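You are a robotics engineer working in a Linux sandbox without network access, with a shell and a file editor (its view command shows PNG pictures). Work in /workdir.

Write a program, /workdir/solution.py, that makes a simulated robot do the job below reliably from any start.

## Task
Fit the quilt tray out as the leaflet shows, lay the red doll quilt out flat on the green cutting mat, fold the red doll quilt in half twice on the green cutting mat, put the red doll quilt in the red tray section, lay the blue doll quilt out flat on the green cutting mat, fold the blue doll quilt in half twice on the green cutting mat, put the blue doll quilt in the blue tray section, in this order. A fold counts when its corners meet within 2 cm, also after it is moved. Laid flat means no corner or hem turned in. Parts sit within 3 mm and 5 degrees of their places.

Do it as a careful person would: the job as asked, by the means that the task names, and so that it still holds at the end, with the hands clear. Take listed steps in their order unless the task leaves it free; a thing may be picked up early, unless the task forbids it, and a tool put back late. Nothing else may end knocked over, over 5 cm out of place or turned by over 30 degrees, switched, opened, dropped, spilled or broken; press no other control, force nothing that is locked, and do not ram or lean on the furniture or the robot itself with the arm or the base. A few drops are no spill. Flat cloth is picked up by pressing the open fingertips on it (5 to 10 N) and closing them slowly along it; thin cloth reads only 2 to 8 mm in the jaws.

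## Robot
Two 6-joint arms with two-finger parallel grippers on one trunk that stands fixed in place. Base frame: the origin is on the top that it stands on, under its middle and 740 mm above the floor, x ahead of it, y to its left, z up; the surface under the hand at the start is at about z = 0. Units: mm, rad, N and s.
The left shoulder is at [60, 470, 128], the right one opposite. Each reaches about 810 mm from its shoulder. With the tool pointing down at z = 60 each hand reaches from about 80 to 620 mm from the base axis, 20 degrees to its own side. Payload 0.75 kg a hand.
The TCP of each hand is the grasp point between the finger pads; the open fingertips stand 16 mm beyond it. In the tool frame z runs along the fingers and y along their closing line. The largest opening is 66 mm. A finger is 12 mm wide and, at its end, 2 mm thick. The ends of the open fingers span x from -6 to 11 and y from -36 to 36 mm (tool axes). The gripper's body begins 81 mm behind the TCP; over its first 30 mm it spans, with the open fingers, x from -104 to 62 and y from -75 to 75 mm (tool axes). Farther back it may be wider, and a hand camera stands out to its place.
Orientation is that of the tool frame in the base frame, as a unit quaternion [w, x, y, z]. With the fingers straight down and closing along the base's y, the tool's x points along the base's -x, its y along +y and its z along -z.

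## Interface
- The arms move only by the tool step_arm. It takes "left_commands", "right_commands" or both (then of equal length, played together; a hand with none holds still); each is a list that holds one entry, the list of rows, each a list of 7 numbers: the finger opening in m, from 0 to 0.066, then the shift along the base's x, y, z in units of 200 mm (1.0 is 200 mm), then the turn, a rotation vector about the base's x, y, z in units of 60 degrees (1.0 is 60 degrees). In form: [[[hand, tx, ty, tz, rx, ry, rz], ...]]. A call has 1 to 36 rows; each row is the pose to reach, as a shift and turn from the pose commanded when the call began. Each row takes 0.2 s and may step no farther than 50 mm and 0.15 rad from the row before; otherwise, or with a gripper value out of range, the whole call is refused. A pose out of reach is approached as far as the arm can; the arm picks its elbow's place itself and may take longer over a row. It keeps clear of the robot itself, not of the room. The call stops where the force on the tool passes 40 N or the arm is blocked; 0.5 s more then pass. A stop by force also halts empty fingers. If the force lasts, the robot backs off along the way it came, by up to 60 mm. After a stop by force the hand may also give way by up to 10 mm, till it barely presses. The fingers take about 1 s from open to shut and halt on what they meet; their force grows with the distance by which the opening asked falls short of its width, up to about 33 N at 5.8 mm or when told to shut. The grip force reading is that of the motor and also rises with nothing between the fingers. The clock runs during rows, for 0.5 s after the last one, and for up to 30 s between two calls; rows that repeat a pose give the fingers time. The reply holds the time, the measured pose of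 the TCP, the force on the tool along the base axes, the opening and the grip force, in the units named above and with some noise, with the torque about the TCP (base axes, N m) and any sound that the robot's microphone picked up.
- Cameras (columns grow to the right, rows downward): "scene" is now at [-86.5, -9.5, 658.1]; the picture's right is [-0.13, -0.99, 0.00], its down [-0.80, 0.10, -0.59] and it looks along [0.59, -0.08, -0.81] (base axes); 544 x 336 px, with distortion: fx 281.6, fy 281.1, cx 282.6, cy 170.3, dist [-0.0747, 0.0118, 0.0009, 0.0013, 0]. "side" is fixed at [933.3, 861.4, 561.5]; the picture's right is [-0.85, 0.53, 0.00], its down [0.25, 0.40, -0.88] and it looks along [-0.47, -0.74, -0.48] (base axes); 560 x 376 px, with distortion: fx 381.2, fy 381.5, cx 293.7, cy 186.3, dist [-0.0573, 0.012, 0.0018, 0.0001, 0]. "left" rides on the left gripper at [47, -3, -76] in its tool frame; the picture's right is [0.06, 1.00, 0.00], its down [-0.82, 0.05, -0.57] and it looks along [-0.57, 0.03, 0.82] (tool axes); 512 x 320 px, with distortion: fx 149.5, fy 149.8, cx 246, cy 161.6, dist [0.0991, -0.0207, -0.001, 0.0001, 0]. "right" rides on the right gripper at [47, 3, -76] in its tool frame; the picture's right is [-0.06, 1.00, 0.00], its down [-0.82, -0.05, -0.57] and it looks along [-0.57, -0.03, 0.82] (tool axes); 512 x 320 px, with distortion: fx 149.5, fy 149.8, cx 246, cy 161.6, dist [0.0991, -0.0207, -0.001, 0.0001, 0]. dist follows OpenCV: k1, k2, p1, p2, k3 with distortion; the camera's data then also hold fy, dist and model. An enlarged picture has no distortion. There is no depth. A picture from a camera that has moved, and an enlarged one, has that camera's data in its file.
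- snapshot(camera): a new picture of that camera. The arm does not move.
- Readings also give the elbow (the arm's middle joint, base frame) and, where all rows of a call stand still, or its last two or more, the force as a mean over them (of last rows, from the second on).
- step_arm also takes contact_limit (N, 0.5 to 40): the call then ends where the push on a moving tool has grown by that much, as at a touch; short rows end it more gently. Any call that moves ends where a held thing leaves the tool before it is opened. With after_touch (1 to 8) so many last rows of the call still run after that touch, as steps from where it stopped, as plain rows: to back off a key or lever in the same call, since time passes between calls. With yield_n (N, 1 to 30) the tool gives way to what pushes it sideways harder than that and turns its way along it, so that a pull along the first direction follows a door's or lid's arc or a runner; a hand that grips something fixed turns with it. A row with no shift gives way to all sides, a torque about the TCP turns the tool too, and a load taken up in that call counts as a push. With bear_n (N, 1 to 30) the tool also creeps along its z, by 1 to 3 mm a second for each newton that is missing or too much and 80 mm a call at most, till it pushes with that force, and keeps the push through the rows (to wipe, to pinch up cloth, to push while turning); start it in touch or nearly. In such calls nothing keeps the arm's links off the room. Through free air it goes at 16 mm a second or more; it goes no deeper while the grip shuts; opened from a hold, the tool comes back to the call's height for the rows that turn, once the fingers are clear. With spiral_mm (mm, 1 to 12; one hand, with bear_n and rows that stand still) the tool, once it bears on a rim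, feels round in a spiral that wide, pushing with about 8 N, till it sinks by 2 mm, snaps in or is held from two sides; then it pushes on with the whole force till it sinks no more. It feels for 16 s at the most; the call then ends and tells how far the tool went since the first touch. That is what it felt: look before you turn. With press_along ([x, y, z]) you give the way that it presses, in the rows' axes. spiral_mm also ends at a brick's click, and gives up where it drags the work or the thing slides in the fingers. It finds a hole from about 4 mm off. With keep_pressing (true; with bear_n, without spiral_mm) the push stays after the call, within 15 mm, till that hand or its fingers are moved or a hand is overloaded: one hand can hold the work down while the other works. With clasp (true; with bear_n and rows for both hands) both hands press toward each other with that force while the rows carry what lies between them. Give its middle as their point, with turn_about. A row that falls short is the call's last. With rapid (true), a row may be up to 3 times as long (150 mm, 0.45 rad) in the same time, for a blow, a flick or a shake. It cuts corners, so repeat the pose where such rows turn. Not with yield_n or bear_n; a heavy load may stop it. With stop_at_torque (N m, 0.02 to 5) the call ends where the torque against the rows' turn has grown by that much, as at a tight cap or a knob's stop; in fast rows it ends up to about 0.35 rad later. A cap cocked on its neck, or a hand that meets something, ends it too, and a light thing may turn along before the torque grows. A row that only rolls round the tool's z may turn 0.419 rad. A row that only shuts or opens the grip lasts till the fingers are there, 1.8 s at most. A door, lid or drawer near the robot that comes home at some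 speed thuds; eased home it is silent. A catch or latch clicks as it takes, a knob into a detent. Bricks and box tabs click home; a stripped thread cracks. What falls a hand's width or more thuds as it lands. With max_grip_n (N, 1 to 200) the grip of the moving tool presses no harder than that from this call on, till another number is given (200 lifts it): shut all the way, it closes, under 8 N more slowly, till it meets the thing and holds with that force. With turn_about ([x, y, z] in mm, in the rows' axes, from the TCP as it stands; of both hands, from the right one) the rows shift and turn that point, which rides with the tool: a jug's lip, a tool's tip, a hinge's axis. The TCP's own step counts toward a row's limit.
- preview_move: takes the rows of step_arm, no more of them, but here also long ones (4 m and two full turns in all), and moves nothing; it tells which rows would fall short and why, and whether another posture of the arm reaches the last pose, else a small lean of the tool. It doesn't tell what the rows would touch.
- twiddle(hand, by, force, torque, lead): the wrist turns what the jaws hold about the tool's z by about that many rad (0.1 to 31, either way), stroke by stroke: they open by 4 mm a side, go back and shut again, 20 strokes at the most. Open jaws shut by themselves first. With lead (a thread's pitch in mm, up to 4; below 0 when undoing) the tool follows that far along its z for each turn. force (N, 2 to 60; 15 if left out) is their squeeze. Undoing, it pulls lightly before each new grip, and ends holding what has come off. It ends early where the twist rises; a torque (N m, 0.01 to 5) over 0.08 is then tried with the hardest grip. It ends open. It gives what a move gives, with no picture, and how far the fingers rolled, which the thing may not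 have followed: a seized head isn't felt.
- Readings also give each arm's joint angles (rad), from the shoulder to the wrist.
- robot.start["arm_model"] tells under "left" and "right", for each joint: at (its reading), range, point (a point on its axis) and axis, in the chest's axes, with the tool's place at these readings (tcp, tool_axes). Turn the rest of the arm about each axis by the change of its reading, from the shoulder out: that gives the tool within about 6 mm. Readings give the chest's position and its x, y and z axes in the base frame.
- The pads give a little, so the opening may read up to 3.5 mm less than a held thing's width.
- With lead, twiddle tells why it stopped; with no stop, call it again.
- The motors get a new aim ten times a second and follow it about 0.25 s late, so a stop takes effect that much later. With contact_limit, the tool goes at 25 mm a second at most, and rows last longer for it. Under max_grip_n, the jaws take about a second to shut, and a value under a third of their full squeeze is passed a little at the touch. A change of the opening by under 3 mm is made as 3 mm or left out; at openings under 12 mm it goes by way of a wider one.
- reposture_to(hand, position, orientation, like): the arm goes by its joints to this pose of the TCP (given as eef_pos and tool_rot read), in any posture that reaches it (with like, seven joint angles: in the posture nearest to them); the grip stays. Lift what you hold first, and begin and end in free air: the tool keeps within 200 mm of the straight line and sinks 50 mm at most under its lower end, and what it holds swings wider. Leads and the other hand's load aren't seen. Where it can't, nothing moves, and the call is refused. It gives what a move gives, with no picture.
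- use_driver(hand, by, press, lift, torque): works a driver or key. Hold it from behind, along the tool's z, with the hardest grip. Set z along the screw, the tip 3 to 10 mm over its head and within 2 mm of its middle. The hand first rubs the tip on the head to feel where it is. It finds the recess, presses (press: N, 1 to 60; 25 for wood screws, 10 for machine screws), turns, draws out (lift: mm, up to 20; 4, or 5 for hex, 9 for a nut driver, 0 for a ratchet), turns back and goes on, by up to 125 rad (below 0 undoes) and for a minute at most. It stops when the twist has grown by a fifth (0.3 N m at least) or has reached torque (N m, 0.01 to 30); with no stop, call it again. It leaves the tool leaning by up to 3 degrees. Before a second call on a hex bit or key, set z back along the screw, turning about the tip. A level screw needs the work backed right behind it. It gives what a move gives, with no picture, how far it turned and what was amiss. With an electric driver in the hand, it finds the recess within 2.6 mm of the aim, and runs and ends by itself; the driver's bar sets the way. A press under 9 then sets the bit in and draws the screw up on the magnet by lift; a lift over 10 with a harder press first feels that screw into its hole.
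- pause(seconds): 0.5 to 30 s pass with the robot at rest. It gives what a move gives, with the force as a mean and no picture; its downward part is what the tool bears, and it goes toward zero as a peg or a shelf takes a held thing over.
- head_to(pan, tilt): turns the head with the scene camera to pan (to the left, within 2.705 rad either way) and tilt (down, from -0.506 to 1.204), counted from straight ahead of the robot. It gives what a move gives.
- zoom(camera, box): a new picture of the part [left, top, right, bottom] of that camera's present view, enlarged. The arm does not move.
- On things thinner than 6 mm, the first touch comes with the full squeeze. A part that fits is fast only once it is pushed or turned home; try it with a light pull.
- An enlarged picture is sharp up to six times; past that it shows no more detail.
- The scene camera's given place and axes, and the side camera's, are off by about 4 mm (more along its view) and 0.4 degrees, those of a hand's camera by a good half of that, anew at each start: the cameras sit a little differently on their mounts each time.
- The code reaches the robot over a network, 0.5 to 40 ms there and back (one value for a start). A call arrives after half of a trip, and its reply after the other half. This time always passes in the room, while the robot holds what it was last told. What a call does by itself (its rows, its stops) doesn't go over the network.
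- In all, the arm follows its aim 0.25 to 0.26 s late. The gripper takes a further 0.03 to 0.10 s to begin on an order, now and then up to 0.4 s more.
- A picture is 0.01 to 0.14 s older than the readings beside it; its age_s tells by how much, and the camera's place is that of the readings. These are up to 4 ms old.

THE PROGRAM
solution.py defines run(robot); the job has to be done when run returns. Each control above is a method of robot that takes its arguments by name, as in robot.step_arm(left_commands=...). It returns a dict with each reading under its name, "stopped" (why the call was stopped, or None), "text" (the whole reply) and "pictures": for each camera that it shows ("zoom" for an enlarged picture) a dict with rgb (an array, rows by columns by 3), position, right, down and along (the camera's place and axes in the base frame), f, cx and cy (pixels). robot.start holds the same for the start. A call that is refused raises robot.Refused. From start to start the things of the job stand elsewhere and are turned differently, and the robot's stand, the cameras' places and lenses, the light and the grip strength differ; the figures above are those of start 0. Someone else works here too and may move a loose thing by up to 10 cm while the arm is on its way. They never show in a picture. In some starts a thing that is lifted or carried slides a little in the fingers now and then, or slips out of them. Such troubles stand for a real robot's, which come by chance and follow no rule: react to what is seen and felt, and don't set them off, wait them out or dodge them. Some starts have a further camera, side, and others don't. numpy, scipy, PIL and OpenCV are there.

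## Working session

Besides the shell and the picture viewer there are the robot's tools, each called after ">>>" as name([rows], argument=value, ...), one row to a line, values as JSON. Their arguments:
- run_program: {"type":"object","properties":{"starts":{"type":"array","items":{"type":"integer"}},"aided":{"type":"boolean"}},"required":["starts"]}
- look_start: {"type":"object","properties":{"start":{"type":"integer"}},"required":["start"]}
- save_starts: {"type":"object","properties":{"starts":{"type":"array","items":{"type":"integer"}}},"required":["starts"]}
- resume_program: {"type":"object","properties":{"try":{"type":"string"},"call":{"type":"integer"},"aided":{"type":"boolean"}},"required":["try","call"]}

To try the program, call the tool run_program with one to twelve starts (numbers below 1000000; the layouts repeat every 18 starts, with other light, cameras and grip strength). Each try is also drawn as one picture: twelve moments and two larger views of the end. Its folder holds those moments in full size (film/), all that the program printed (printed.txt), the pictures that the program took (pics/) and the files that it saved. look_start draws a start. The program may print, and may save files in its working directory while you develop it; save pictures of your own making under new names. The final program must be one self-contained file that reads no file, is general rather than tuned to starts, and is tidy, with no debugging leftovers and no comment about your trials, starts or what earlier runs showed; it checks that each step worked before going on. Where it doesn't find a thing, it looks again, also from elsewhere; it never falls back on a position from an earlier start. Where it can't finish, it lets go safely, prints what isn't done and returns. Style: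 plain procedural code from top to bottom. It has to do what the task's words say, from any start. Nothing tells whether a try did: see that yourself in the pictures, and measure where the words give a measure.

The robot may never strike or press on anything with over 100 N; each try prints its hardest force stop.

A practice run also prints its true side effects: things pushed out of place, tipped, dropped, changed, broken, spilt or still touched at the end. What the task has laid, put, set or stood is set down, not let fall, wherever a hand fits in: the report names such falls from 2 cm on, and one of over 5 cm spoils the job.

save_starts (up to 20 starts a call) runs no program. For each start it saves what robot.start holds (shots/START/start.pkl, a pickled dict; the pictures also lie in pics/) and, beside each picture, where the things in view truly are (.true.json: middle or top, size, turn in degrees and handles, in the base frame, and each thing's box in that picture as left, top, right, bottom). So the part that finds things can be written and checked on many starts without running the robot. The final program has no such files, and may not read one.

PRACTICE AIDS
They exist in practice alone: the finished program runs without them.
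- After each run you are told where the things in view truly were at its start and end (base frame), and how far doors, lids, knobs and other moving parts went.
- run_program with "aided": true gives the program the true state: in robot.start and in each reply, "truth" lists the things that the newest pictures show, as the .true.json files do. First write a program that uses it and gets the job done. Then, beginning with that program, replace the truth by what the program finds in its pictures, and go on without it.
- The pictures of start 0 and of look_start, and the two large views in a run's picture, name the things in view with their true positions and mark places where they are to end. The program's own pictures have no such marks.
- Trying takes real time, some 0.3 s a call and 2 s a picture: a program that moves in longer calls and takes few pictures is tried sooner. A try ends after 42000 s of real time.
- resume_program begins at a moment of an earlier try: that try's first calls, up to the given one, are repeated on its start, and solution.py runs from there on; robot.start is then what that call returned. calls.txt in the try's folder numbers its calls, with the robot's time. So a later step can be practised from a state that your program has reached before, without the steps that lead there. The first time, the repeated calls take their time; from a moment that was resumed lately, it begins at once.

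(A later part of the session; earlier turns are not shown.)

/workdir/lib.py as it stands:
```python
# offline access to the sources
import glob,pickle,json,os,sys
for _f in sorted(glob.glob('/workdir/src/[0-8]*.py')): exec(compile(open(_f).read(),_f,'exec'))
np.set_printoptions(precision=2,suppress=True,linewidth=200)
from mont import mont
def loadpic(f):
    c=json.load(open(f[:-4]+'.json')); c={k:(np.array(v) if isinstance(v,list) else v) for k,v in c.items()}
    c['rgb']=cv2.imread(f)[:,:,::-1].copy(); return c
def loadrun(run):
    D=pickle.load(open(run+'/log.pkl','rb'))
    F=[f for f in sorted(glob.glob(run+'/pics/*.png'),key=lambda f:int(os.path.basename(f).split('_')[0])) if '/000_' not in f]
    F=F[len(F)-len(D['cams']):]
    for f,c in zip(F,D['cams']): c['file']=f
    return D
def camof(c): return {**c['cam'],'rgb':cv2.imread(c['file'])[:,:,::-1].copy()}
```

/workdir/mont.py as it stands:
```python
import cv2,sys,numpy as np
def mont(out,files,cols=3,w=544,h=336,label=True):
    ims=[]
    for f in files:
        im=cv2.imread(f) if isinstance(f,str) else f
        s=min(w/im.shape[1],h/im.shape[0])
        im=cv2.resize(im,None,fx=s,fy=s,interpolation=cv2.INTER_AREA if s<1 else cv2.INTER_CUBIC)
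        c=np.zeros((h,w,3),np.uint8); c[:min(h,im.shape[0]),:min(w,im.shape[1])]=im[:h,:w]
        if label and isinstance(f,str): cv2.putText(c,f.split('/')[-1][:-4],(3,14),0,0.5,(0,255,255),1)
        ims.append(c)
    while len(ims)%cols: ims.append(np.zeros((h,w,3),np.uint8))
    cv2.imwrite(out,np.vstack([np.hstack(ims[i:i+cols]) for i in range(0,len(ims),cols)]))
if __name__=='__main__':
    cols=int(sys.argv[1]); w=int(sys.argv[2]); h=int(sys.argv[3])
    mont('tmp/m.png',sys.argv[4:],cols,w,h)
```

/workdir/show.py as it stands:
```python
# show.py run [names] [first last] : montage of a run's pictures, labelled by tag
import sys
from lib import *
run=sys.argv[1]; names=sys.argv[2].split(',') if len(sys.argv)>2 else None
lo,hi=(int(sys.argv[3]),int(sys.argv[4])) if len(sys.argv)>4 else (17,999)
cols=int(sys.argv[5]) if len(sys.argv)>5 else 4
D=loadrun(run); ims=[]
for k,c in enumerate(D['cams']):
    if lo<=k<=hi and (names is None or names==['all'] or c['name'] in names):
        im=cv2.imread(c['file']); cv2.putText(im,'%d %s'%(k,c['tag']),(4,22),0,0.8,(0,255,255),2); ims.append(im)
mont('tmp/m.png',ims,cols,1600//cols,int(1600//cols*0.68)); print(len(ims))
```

```bash
cd /workdir; sed -n 36,203p runs/056_start51/log.txt | grep -v "pic " | cut -c1-200
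```

```text
[32 44s] fit_part ... divider
[32 44s] find_part ... divider
[33 44s]     fit r97 1 q 0.73 [298.5 -243.8 7.4 | yaw 5.7 tilt 0.0 -0.1] moved (0.1 -0.1 -0.6 | -0.1 -0.0 -1.1)
[33 44s] find_part -> [298.5 -243.8 7.4 | yaw 5.7 tilt 0.0 -0.1]
[33 44s] take ... divider
[34 52s]   move right (298.5 -243.8 77.4 | 5.7 0.0 0.0) err (-0.3 -2.4 -2.7 | -0.3 -0.4 -0.5) F [-0.7, -1.2, 2.6] gap 29.9 
[35 52s]     fit r97 1 q 0.84 [299.7 -243.4 8.1 | yaw 5.7 tilt 0.4 -0.0] moved (1.2 0.3 0.7 | 0.1 -0.4 0.0)
[36 55s]   settle right 1 calls (299.7 -243.4 72.1 | 5.7 0.0 0.0) err (-0.6 -0.2 -2.5 | 0.2 0.1 -0.1)
[37 57s]   move right (299.7 -243.4 28.1 | 5.7 0.0 0.0) err (0.2 -0.2 0.2 | -0.3 -0.1 0.1) F [1.3, 0.9, 2.5] gap 29.9 
[38 58s]   hold right {} (299.0 -243.4 27.7 | 5.4 -0.2 0.1) F [0.5, -0.3, 5.6] gap 10.9 32.5 
[38 58s] take -> [-0.7 -0.0 19.6 | yaw 180.0 tilt -0.6 0.0]
[38 58s] line_up ... divider 0
[39 62s]   move right (337.0 -414.7 89.5 | 90.1 0.0 3.1) err (-1.1 2.5 1.7 | 0.1 -1.9 0.7) F [0.0, 0.1, 1.5] gap 10.9 
[40 62s]     fit r229 1 q 0.75 [377.1 -415.9 -0.2 | yaw 0.1 tilt 0.1 0.0] moved (-0.0 -0.1 -0.1 | -0.0 -0.0 0.0)
[41 62s]     fit r229 1 q 0.49 [377.4 -415.1 -2.0 | yaw 0.2 tilt 0.1 0.0] moved (0.3 0.9 -1.8 | 0.0 0.0 0.1)
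[43 62s]     fit r97 2 q 0.29 [334.9 -411.8 70.9 | yaw 89.9 tilt 4.0 1.9] moved (-1.7 0.4 -0.6 | 0.1 0.5 -0.2)
[43 62s]     fit r97 2 q 0.12 [335.2 -413.7 70.6 | yaw 90.0 tilt 5.9 1.7] moved (2.4 0.1 -0.7 | -0.1 -1.4 -0.1)
[43 62s]     fit r97 2 q 0.18 [335.1 -402.0 72.4 | yaw 89.8 tilt 5.8 1.9] moved (2.2 0.2 0.2 | 0.1 -1.4 -0.3)
[43 62s]     fit r97 2 q 0.63 [334.6 -411.5 64.2 | yaw 90.1 tilt 3.1 1.9] moved (-2.0 0.5 -2.3 | 0.1 1.3 -0.1)
[44 64s]   move right (377.4 -413.9 90.8 | 90.1 0.1 4.5) err (-1.8 -1.1 -3.8 | -0.1 -0.5 0.2) F [-5.5, -0.4, -0.6] gap 10.9 
[47 72s]   settle right 4 calls (377.4 -413.9 90.8 | 90.1 0.1 4.5) err (-0.7 0.9 -0.5 | 0.1 -0.1 0.0)
[48 72s]     fit r229 1 q 0.80 [377.2 -415.9 -0.1 | yaw 0.1 tilt 0.1 0.0] moved (0.1 0.0 0.0 | -0.0 -0.0 0.0)
[49 72s]     fit r229 1 q 0.58 [377.0 -415.1 -1.6 | yaw 0.1 tilt 0.1 0.0] moved (-0.2 0.8 -1.5 | 0.0 0.0 0.0)
[51 72s]     fit r97 2 q 0.70 [376.1 -411.4 62.2 | yaw 90.2 tilt 3.9 -0.1] moved (0.6 0.1 -1.3 | -0.1 -0.1 0.0)
[52 75s]   settle right 1 calls (377.5 -413.7 90.6 | 90.2 0.0 4.4) err (-0.4 0.1 0.1 | 0.0 -0.1 0.0)
[53 75s]     fit r229 1 q 0.80 [377.8 -416.4 -0.9 | yaw 0.1 tilt 0.2 -0.0] moved (0.7 -1.2 0.8 | -0.1 -0.1 0.0)
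[54 75s]     fit r229 1 q 0.61 [376.6 -414.6 -2.1 | yaw 0.2 tilt 0.1 0.1] moved (-1.0 1.0 0.3 | 0.1 0.1 0.0)
[56 75s]     fit r97 2 q 0.69 [376.2 -411.9 61.8 | yaw 90.1 tilt 3.8 0.1] moved (0.1 0.2 -0.7 | 0.1 -0.0 -0.1)
[56 75s] line_up -> [0.5 0.9 28.9 | yaw -179.9 tilt 0.6 -0.1]
[56 75s] push_home ... divider 0
[57 80s]   move right (377.3 -415.5 67.8 | 90.3 0.1 0.7) err (0.9 -3.1 1.0 | -0.4 0.3 0.0) F [-0.6, -0.6, 3.1] gap 10.9 
[58 82s]   move right (378.2 -418.6 30.8 | 90.0 0.5 0.7) err (1.6 -0.3 20.5 | 0.1 0.1 -0.1) F [0.0, -1.0, 3.1] gap 10.9 stopped in row 10 (right hand): the force on the tool changed by as much as was 
[59 84s]   move right (379.7 -418.9 30.8 | 90.1 0.6 0.6) err (0.1 0.0 20.4 | -0.1 0.1 -0.1) F [-1.4, 0.0, 3.1] gap 10.9 stopped in row 4 (right hand): the force on the tool changed by as much as was a
[60 85s]   move right (379.8 -418.9 30.8 | 90.0 0.6 0.6) err (0.1 -0.1 20.5 | 0.1 0.2 0.0) F [-2.8, 0.3, 2.7] gap 10.9 stopped in row 4 (right hand): the force on the tool changed by as much as was as
[61 88s]   move right (379.9 -419.0 90.8 | 90.1 0.8 0.6) err (2.9 -1.2 5.1 | -0.3 0.5 -0.2) F [0.8, 0.6, -5.0] gap 10.9 
[61 88s] push_home -> False
[61 88s] line_up ... divider 1.5
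[62 88s]     fit r229 1 q 0.78 [377.4 -416.3 -1.0 | yaw 0.1 tilt 0.2 -0.0] moved (0.8 -1.7 1.1 | -0.1 -0.1 -0.1)
[63 88s]     fit r229 1 q 0.64 [376.1 -413.9 -2.7 | yaw 0.1 tilt 0.0 0.2] moved (-0.2 0.7 -0.6 | 0.1 0.0 -0.1)
[65 88s]     fit r97 2 q 0.19 [382.6 -420.2 67.0 | yaw 89.7 tilt 0.8 -1.2] moved (0.4 -0.0 0.1 | -0.1 -1.1 0.1)
[65 88s]     fit r97 2 q 0.16 [382.5 -426.4 68.1 | yaw 89.7 tilt -1.2 -1.1] moved (0.2 0.1 1.1 | 0.1 0.9 0.1)
[65 88s]     fit r97 2 q 0.13 [382.6 -415.1 67.9 | yaw 89.7 tilt -0.5 -1.1] moved (-0.5 0.0 0.9 | 0.1 0.2 0.1)
[65 88s]     fit r97 2 q 0.19 [382.5 -419.7 61.6 | yaw 89.7 tilt 1.0 -1.4] moved (1.0 0.2 -0.3 | -0.2 -1.3 0.0)
[65 88s]     fit r97 2 q 0.15 [382.5 -426.8 62.6 | yaw 89.6 tilt -0.3 -1.2] moved (-0.1 0.2 0.5 | 0.0 0.0 -0.0)
[65 88s]     fit r97 2 q 0.13 [382.5 -414.7 62.4 | yaw 89.6 tilt -0.4 -1.2] moved (-0.1 0.2 0.5 | -0.0 0.1 0.0)
[65 88s]     fit r97 2 q 0.17 [382.4 -419.5 57.3 | yaw 89.5 tilt 0.2 -1.3] moved (1.1 0.4 0.4 | -0.1 -0.5 -0.1)
[65 88s]     fit r97 2 q 0.13 [382.5 -426.7 57.5 | yaw 89.7 tilt -0.0 -1.3] moved (-0.1 0.3 0.4 | -0.1 -0.3 0.1)
[65 88s]     fit r97 2 q 0.10 [382.4 -414.6 57.9 | yaw 89.7 tilt -1.0 -1.3] moved (0.0 0.4 1.0 | -0.1 0.8 0.1)
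[65 88s]     fit r97 2 q 0.69 [382.5 -416.2 67.5 | yaw 89.6 tilt 8.1 -1.1] moved (4.4 0.1 0.1 | 0.1 -2.7 -0.2)
[66 89s]   move right (375.4 -413.0 89.9 | 90.4 0.2 -3.8) err (0.3 0.1 -1.0 | 0.4 -0.1 0.2) F [-0.5, -0.8, 1.5] gap 10.9 
[69 98s]   settle right 4 calls (375.4 -413.0 89.9 | 90.4 0.2 -3.8) err (0.4 0.5 -0.6 | -0.1 -0.1 0.0)
[70 98s]     fit r229 1 q 0.79 [377.5 -416.3 -1.1 | yaw 0.2 tilt 0.2 0.0] moved (1.4 -2.4 1.7 | -0.2 -0.1 0.0)
[71 98s]     fit r229 1 q 0.60 [375.8 -414.1 -2.6 | yaw 0.1 tilt 0.1 0.2] moved (-0.4 -0.3 0.2 | -0.0 -0.0 -0.1)
[73 98s]     fit r97 2 q 0.70 [374.8 -410.1 60.8 | yaw 90.0 tilt 3.9 0.1] moved (0.4 0.0 0.1 | 0.0 0.1 0.0)
[76 106s]   settle right 3 calls (375.1 -413.8 89.9 | 90.4 0.3 -3.7) err (-0.2 -0.3 -0.6 | -0.3 0.1 0.0)
[77 106s]     fit r229 1 q 0.79 [377.5 -416.3 -1.1 | yaw 0.2 tilt 0.2 0.0] moved (1.7 -2.1 1.6 | -0.2 -0.1 0.1)
[78 106s]     fit r229 1 q 0.60 [376.2 -414.2 -2.5 | yaw 0.0 tilt 0.1 0.2] moved (0.4 -0.1 0.1 | 0.0 -0.1 -0.1)
[80 106s]     fit r97 2 q 0.69 [374.3 -411.8 60.6 | yaw 89.8 tilt 4.1 -0.1] moved (-0.2 -0.3 -0.2 | 0.0 -0.1 -0.1)
[80 106s] line_up -> [-4.1 0.7 28.5 | yaw -179.6 tilt -7.8 -0.2]
[80 106s] push_home ... divider 1.5
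[81 111s]   move right (375.1 -415.6 67.2 | 90.4 0.4 -7.6) err (1.0 -4.5 1.5 | 0.5 0.3 -0.4) F [-4.1, -2.9, 2.7] gap 10.9 
[82 113s]   move right (376.1 -420.1 30.2 | 90.8 0.6 -7.9) err (0.4 1.8 23.8 | 0.5 0.1 0.2) F [1.7, 0.3, -3.8] gap 10.9 stopped in row 8 (right hand): the force on the tool changed by as much as was a
[83 115s]   move right (376.5 -418.3 30.2 | 91.4 0.7 -7.7) err (1.7 0.5 17.6 | -0.7 0.5 0.1) F [0.1, 0.7, -2.6] gap 10.9 stopped in row 8 (right hand): the force on the tool changed by as much as was 
[84 116s]   move right (378.2 -417.8 30.2 | 90.7 1.2 -7.6) err (0.1 0.0 17.4 | 0.0 0.1 -0.1) F [0.2, 0.4, -0.6] gap 10.9 stopped in row 3 (right hand): the force on the tool changed by as much as was 
[85 119s]   move right (378.3 -417.8 90.2 | 90.7 1.3 -7.7) err (1.7 -0.4 4.8 | -0.2 0.1 -0.2) F [1.7, -0.4, -5.0] gap 10.9 
[85 119s] push_home -> False
[85 119s] line_up ... divider -1.5
[86 119s]     fit r229 1 q 0.79 [376.9 -416.3 -1.1 | yaw 0.2 tilt 0.2 0.0] moved (0.8 -2.2 1.5 | -0.2 -0.1 0.1)
[87 119s]     fit r229 1 q 0.44 [375.2 -414.5 -3.0 | yaw -0.1 tilt 0.1 0.2] moved (-0.5 -0.3 -0.4 | 0.0 0.0 -0.1)
[89 119s]     fit r97 2 q 0.15 [380.2 -417.5 66.4 | yaw 90.4 tilt 0.5 -1.0] moved (0.6 -0.2 0.2 | 0.1 -0.6 0.2)
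[89 119s]     fit r97 2 q 0.15 [380.4 -424.7 66.2 | yaw 90.4 tilt -0.4 -1.0] moved (-0.6 -0.4 0.0 | 0.1 0.3 0.2)
[89 119s]     fit r97 2 q 0.11 [380.0 -412.3 66.4 | yaw 90.5 tilt 0.2 -1.0] moved (-0.2 -0.0 0.2 | 0.1 -0.3 0.3)
[89 119s]     fit r97 2 q 0.15 [380.1 -417.5 60.9 | yaw 90.5 tilt 0.3 -1.1] moved (0.6 -0.0 -0.3 | 0.1 -0.3 0.3)
[89 119s]     fit r97 2 q 0.13 [380.1 -423.6 61.1 | yaw 90.6 tilt 0.5 -1.0] moved (0.5 -0.0 -0.1 | 0.1 -0.6 0.4)
[89 119s]     fit r97 2 q 0.12 [380.0 -412.0 61.5 | yaw 90.2 tilt 0.1 -1.0] moved (0.1 0.0 0.3 | 0.1 -0.2 0.1)
[89 119s]     fit r97 2 q 0.13 [380.1 -416.7 56.4 | yaw 90.3 tilt 0.5 -1.1] moved (1.4 0.1 0.2 | 0.1 -0.6 0.1)
[89 119s]     fit r97 2 q 0.14 [380.0 -424.6 56.7 | yaw 90.4 tilt -0.3 -1.0] moved (-0.5 0.2 0.5 | 0.1 0.2 0.2)
[89 119s]     fit r97 2 q 0.11 [380.0 -412.4 56.1 | yaw 90.3 tilt 0.1 -1.1] moved (-0.3 0.2 -0.1 | 0.1 -0.1 0.1)
[89 119s]     fit r97 2 q 0.17 [380.4 -416.9 66.6 | yaw 90.4 tilt 6.8 -1.1] moved (1.2 -0.4 0.2 | 0.0 -1.2 0.1)
[89 119s]     fit r97 2 q 0.15 [380.3 -424.4 66.0 | yaw 90.4 tilt 6.5 -1.1] moved (-0.3 -0.3 -0.2 | 0.1 -0.8 0.1)
[89 119s]     fit r97 2 q 0.19 [380.1 -413.9 65.3 | yaw 90.5 tilt 5.4 -1.1] moved (-1.9 -0.1 -0.7 | 0.1 0.2 0.2)
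[89 119s]     fit r97 2 q 0.16 [380.2 -415.9 61.3 | yaw 90.3 tilt 6.3 -1.0] moved (2.2 -0.1 -0.1 | 0.1 -0.7 -0.0)
[89 119s]     fit r97 2 q 0.15 [380.2 -424.0 61.5 | yaw 90.4 tilt 5.8 -1.1] moved (0.1 -0.1 0.3 | 0.0 -0.2 0.2)
[89 119s]     fit r97 2 q 0.21 [380.1 -412.8 61.2 | yaw 90.4 tilt 7.1 -1.2] moved (-0.7 -0.0 0.1 | -0.0 -1.4 0.1)
[89 119s]     fit r97 2 q 0.18 [380.1 -416.0 57.3 | yaw 90.6 tilt 6.6 -1.2] moved (2.2 0.0 0.9 | -0.0 -0.9 0.2)
[89 119s]     fit r97 2 q 0.17 [380.2 -422.9 57.4 | yaw 90.5 tilt 6.9 -1.2] moved (1.3 -0.0 1.0 | -0.1 -1.3 0.2)
[89 119s]     fit r97 2 q 0.17 [380.1 -413.1 56.9 | yaw 90.4 tilt 5.6 -1.2] moved (-0.9 0.1 0.8 | -0.0 0.0 0.1)
[89 119s]     fit r97 2 q 0.13 [380.2 -419.0 66.2 | yaw 90.5 tilt -5.2 -1.0] moved (-0.9 -0.2 -0.1 | 0.1 -0.6 0.4)
[89 119s]     fit r97 2 q 0.13 [380.4 -423.3 66.3 | yaw 90.2 tilt -5.3 -1.0] moved (0.8 -0.4 0.1 | 0.2 -0.5 0.1)
[89 119s]     fit r97 2 q 0.11 [380.1 -412.4 66.6 | yaw 90.3 tilt -5.4 -1.0] moved (-0.4 -0.2 0.4 | 0.1 -0.3 0.3)
[89 119s]     fit r97 2 q 0.11 [380.1 -418.8 61.5 | yaw 90.4 tilt -5.8 -1.1] moved (-0.8 -0.0 0.2 | 0.0 -0.0 0.3)
[89 119s]     fit r97 2 q 0.11 [380.3 -423.6 61.7 | yaw 90.2 tilt -6.3 -1.0] moved (0.4 -0.2 0.6 | 0.1 0.5 0.2)
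[89 119s]     fit r97 2 q 0.11 [380.0 -411.6 61.8 | yaw 90.4 tilt -5.4 -1.1] moved (0.4 0.1 0.6 | -0.0 -0.4 0.3)
[89 119s]     fit r97 2 q 0.11 [380.1 -418.3 56.4 | yaw 90.3 tilt -5.8 -1.0] moved (-0.2 0.1 0.2 | 0.1 -0.0 0.3)
[89 119s]     fit r97 2 q 0.11 [380.1 -423.3 56.5 | yaw 90.4 tilt -5.1 -1.0] moved (0.7 0.1 0.4 | 0.1 -0.7 0.3)
[89 119s]     fit r97 2 q 0.12 [380.1 -411.3 56.7 | yaw 90.2 tilt -5.9 -1.0] moved (0.7 0.1 0.6 | 0.1 0.1 0.1)
[89 119s]     fit r97 2 q 0.40 [380.1 -416.4 67.4 | yaw 90.5 tilt 13.1 -1.0] moved (1.9 -0.1 0.8 | 0.2 -0.6 0.1)
[89 119s]     fit r97 2 q 0.40 [380.2 -423.5 65.7 | yaw 90.3 tilt 12.9 -1.0] moved (0.4 -0.2 -0.7 | 0.1 -0.4 -0.1)
[89 119s]     fit r97 2 q 0.65 [380.1 -412.2 68.3 | yaw 90.4 tilt 13.0 -0.9] moved (0.3 -0.2 2.1 | 0.2 -0.5 -0.0)
[90 122s]   move right (377.2 -413.2 88.7 | 90.3 0.6 -17.0) err (-0.6 0.6 -1.2 | 0.3 -0.1 0.3) F [-5.8, -1.9, -1.2] gap 10.9 
[93 130s]   settle right 4 calls (377.2 -413.2 88.7 | 90.3 0.6 -17.0) err (-0.7 0.1 -1.0 | -0.2 -0.3 -0.0)
[94 130s]     fit r229 1 q 0.83 [376.9 -416.4 -1.2 | yaw 0.2 tilt 0.2 0.0] moved (1.3 -2.2 1.4 | -0.2 -0.0 0.1)
[95 130s]     fit r229 1 q 0.49 [375.2 -414.8 -3.0 | yaw -0.1 tilt 0.1 0.2] moved (-0.5 -0.5 -0.4 | 0.0 0.0 -0.1)
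[97 130s]     fit r97 2 q 0.68 [375.7 -409.7 60.7 | yaw 89.9 tilt 3.9 0.2] moved (1.7 0.5 0.1 | 0.1 0.0 0.0)
[100 138s]   settle right 3 calls (377.6 -415.0 88.4 | 90.3 0.7 -16.9) err (-0.4 0.7 0.1 | -0.1 -0.1 0.2)
[101 138s]     fit r229 1 q 0.83 [377.0 -416.5 -1.2 | yaw 0.2 tilt 0.2 -0.0] moved (1.4 -2.2 1.4 | -0.2 -0.0 0.1)
[102 138s]     fit r229 1 q 0.49 [375.3 -415.1 -2.8 | yaw -0.1 tilt 0.1 0.2] moved (-0.4 -0.7 -0.1 | -0.0 0.0 -0.2)
[104 138s]     fit r97 2 q 0.66 [376.7 -411.0 61.3 | yaw 90.0 tilt 4.2 -0.2] moved (-0.3 -0.2 -0.2 | -0.0 -0.0 0.1)
[104 138s] line_up -> [-11.0 0.7 25.1 | yaw -179.7 tilt -20.4 -0.4]
[104 138s] push_home ... divider -1.5
[105 144s]   move right (377.5 -416.9 65.7 | 90.2 0.6 -20.7) err (-0.2 -1.2 2.0 | -0.3 0.1 -0.2) F [-4.7, -0.9, 0.1] gap 10.9 
[106 147s]   move right (377.3 -418.1 28.7 | 90.0 0.7 -20.9) err (1.6 -1.9 1.9 | -0.0 0.3 -0.3) F [0.0, 0.8, 6.4] gap 10.9 
[107 148s]   hold right {'bear_n': 8} (379.0 -419.2 26.7 | 90.1 1.1 -21.1) F [1.8, 1.3, 6.3] gap 10.9 33.1 
[107 148s] push_home -> True
[108 150s]   hold right {} (377.6 -419.6 24.2 | 90.5 0.8 -21.2) F [0.6, -0.1, 2.1] gap 33.8 0.0 
[109 152s]   move right (377.6 -419.6 104.0 | 90.5 0.8 -21.2) err (0.5 0.4 0.5 | -0.3 0.3 0.5) F [0.6, 1.2, -3.7] gap 33.8 
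[109 152s] part_at_seat ... divider
[110 152s]     fit r229 1 q 0.73 [376.2 -416.4 -1.4 | yaw 0.2 tilt 0.2 -0.0] moved (0.5 -2.0 1.3 | -0.2 0.0 0.2)
[111 152s]     fit r229 1 q 0.38 [373.5 -414.6 -3.6 | yaw 0.1 tilt 0.3 0.2] moved (-1.3 -0.3 -0.8 | 0.0 -0.2 0.0)
[113 152s]     fit r97 2 q 0.49 [375.1 -414.5 2.4 | yaw 89.8 tilt -0.0 0.1] moved (-0.2 -0.2 -0.7 | 0.3 0.2 -0.2)
[113 152s]     fit r97 2 q 0.18 [375.0 -415.1 6.9 | yaw 89.9 tilt -0.4 0.1] moved (-0.8 -0.2 -1.3 | 0.2 0.6 -0.1)
[113 152s]     fit r97 2 q 0.14 [375.1 -414.7 12.9 | yaw 89.9 tilt 0.4 0.6] moved (-0.3 -0.3 -0.3 | 0.7 -0.2 -0.1)
[113 152s]     fit r97 2 q 0.09 [374.1 -409.8 9.7 | yaw 89.9 tilt 15.8 0.0] moved (0.7 0.7 0.4 | 0.1 0.2 -0.2)
[113 152s]     fit r97 2 q 0.11 [374.5 -419.6 8.7 | yaw 90.5 tilt -16.2 0.8] moved (-1.1 0.3 -0.8 | 0.9 0.6 0.5)
[113 152s] part_at_seat -> [375.1 -414.5 2.4 | yaw 89.8 tilt -0.0 0.1] True
[113 152s] fit_part -> None
```

View /workdir/runs/056_start51/film.png

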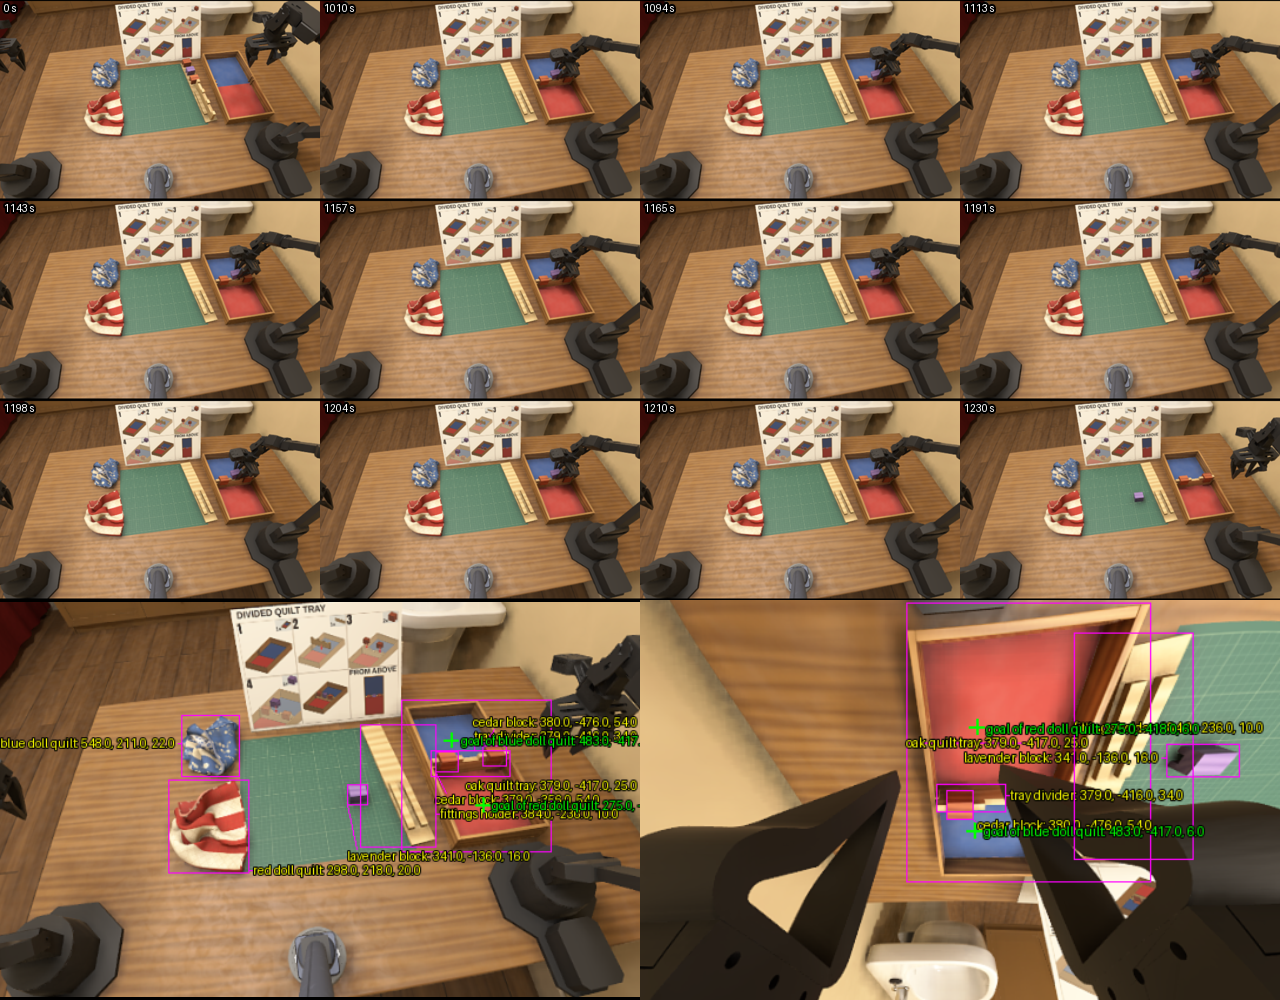

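```bash
cd /workdir; python3 show.py runs/056_start51 all 18 41 6
```

```text
24
```

View /workdir/tmp/m.png

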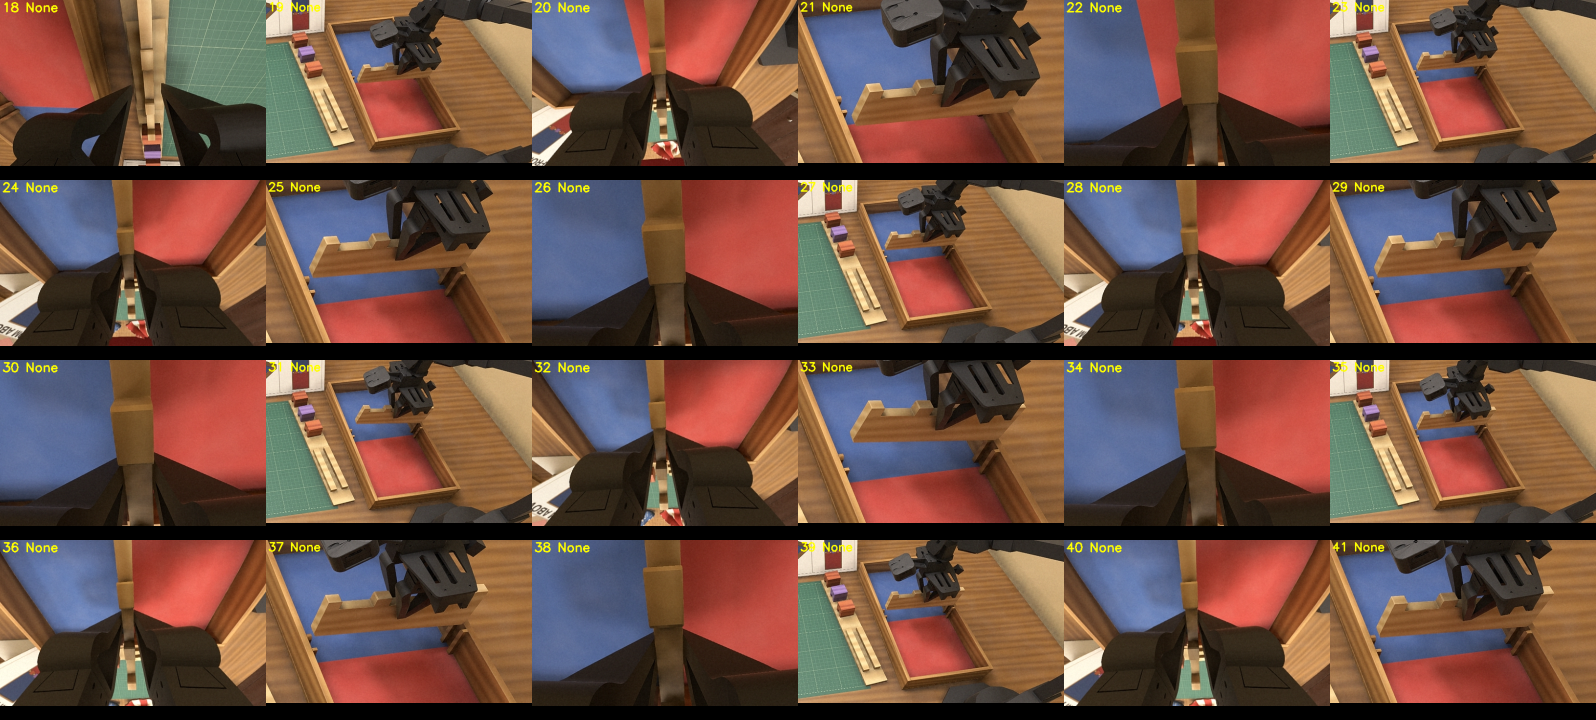

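```bash
cd /workdir; python3 -c "
from lib import *
D=loadrun('runs/056_start51')
for k in (25,26): print(D['cams'][k]['name'],D['cams'][k]['truth'])
print(D['state']['mat'])
"
```

```text
scene [{'name': 'oak quilt tray', 'centre': [379.0, -417.0, 25.0], 'size': [212.0, 406.0, 50.0], 'yaw': -90.0, 'tilt': 0, 'foot_top_z': [0.0, 50.0]}, {'name': 'tray divider', 'centre': [375.0, -412.0, 96.0], 'size': [194.0, 12.0, 56.0], 'yaw': 91.0, 'tilt': 4, 'foot_top_z': [61.0, 130.0]}, {'name': 'cedar block', 'centre': [429.0, -231.0, 24.0], 'size': [32.0, 40.0, 32.0], 'yaw': 6.0, 'tilt': 0, 'foot_top_z': [8.0, 40.0]}, {'name': 'lavender block', 'centre': [488.0, -225.0, 24.0], 'size': [32.0, 40.0, 32.0], 'yaw': 6.0, 'tilt': 0, 'foot_top_z': [8.0, 40.0]}, {'name': 'cedar block', 'centre': [548.0, -218.0, 24.0], 'size': [32.0, 40.0, 32.0], 'yaw': 6.0, 'tilt': 0, 'foot_top_z': [8.0, 40.0]}, {'name': 'red doll quilt', 'centre': [298.0, 218.0, 20.0], 'corners': [[377.0, 276.0, 10.0], [225.0, 251.0, 20.0], [192.0, 132.0, 3.0], [418.0, 149.0, 22.0]], 'top_z': 68.0, 'own_corners': [[296.0, 214.0, 3.0], [377.0, 276.0, 10.0], [418.0, 149.0, 22.0], [221.0, 128.0, 3.0]], 'lies_open': 0.35}, {'name': 'green cutting mat', 'top': [380.0, -50.0, 0.0], 'size': [380.0, 380.0], 'yaw': -90.0}, {'name': 'red tray section', 'top': [275.0, -418.0, 6.0], 'size': [192.0, 178.0], 'yaw': -90.0}, {'name': 'blue doll quilt', 'centre': [548.0, 211.0, 22.0], 'corners': [[598.0, 284.0, 14.0], [487.0, 267.0, 10.0], [457.0, 176.0, 27.0], [641.0, 160.0, 3.0]], 'top_z': 74.0, 'own_corners': [[460.0, 215.0, 3.0], [576.0, 277.0, 3.0], [668.0, 195.0, 9.0], [546.0, 214.0, 74.0]], 'lies_open': 0.28}, {'name': 'blue tray section', 'top': [483.0, -417.0, 6.0], 'size': [192.0, 178.0], 'yaw': -90.0}, {'name': 'fittings holder',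 'centre': [384.0, -236.0, 10.0], 'size': [56.0, 370.0, 20.0], 'yaw': -84.0, 'tilt': 0, 'foot_top_z': [0.0, 20.0]}, {'name': 'quilt tray leaflet', 'centre': [690.0, -100.0, 133.0], 'size': [420.0, 193.0, 265.0], 'yaw': -90.0, 'tilt': 0, 'foot_top_z': [0.0, 265.0]}]
right [{'name': 'oak quilt tray', 'centre': [379.0, -417.0, 25.0], 'size': [212.0, 406.0, 50.0], 'yaw': -90.0, 'tilt': 0, 'foot_top_z': [0.0, 50.0]}, {'name': 'tray divider', 'centre': [375.0, -412.0, 96.0], 'size': [194.0, 12.0, 56.0], 'yaw': 91.0, 'tilt': 4, 'foot_top_z': [61.0, 130.0]}, {'name': 'cedar block', 'centre': [429.0, -231.0, 24.0], 'size': [32.0, 40.0, 32.0], 'yaw': 6.0, 'tilt': 0, 'foot_top_z': [8.0, 40.0]}, {'name': 'lavender block', 'centre': [488.0, -225.0, 24.0], 'size': [32.0, 40.0, 32.0], 'yaw': 6.0, 'tilt': 0, 'foot_top_z': [8.0, 40.0]}, {'name': 'cedar block', 'centre': [548.0, -218.0, 24.0], 'size': [32.0, 40.0, 32.0], 'yaw': 6.0, 'tilt': 0, 'foot_top_z': [8.0, 40.0]}, {'name': 'red doll quilt', 'centre': [298.0, 218.0, 20.0], 'corners': [[377.0, 276.0, 10.0], [225.0, 251.0, 20.0], [192.0, 132.0, 3.0], [418.0, 149.0, 22.0]], 'top_z': 68.0, 'own_corners': [[296.0, 214.0, 3.0], [377.0, 276.0, 10.0], [418.0, 149.0, 22.0], [221.0, 128.0, 3.0]], 'lies_open': 0.35}, {'name': 'green cutting mat', 'top': [380.0, -50.0, 0.0], 'size': [380.0, 380.0], 'yaw': -90.0}, {'name': 'red tray section', 'top': [275.0, -418.0, 6.0], 'size': [192.0, 178.0], 'yaw': -90.0}, {'name': 'blue doll quilt', 'centre': [548.0, 211.0, 22.0], 'corners': [[598.0, 284.0, 14.0], [487.0, 267.0, 10.0], [457.0, 176.0, 27.0], [641.0, 160.0, 3.0]], 'top_z': 74.0, 'own_corners': [[460.0, 215.0, 3.0], [576.0, 277.0, 3.0], [668.0, 195.0, 9.0], [546.0, 214.0, 74.0]], 'lies_open': 0.28}, {'name': 'blue tray section', 'top': [483.0,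 -417.0, 6.0], 'size': [192.0, 178.0], 'yaw': -90.0}, {'name': 'fittings holder', 'centre': [384.0, -236.0, 10.0], 'size': [56.0, 370.0, 20.0], 'yaw': -84.0, 'tilt': 0, 'foot_top_z': [0.0, 20.0]}, {'name': 'quilt tray leaflet', 'centre': [690.0, -100.0, 133.0], 'size': [420.0, 193.0, 265.0], 'yaw': -90.0, 'tilt': 0, 'foot_top_z': [0.0, 265.0]}]
[380.05 -49.22  -0.01]
```

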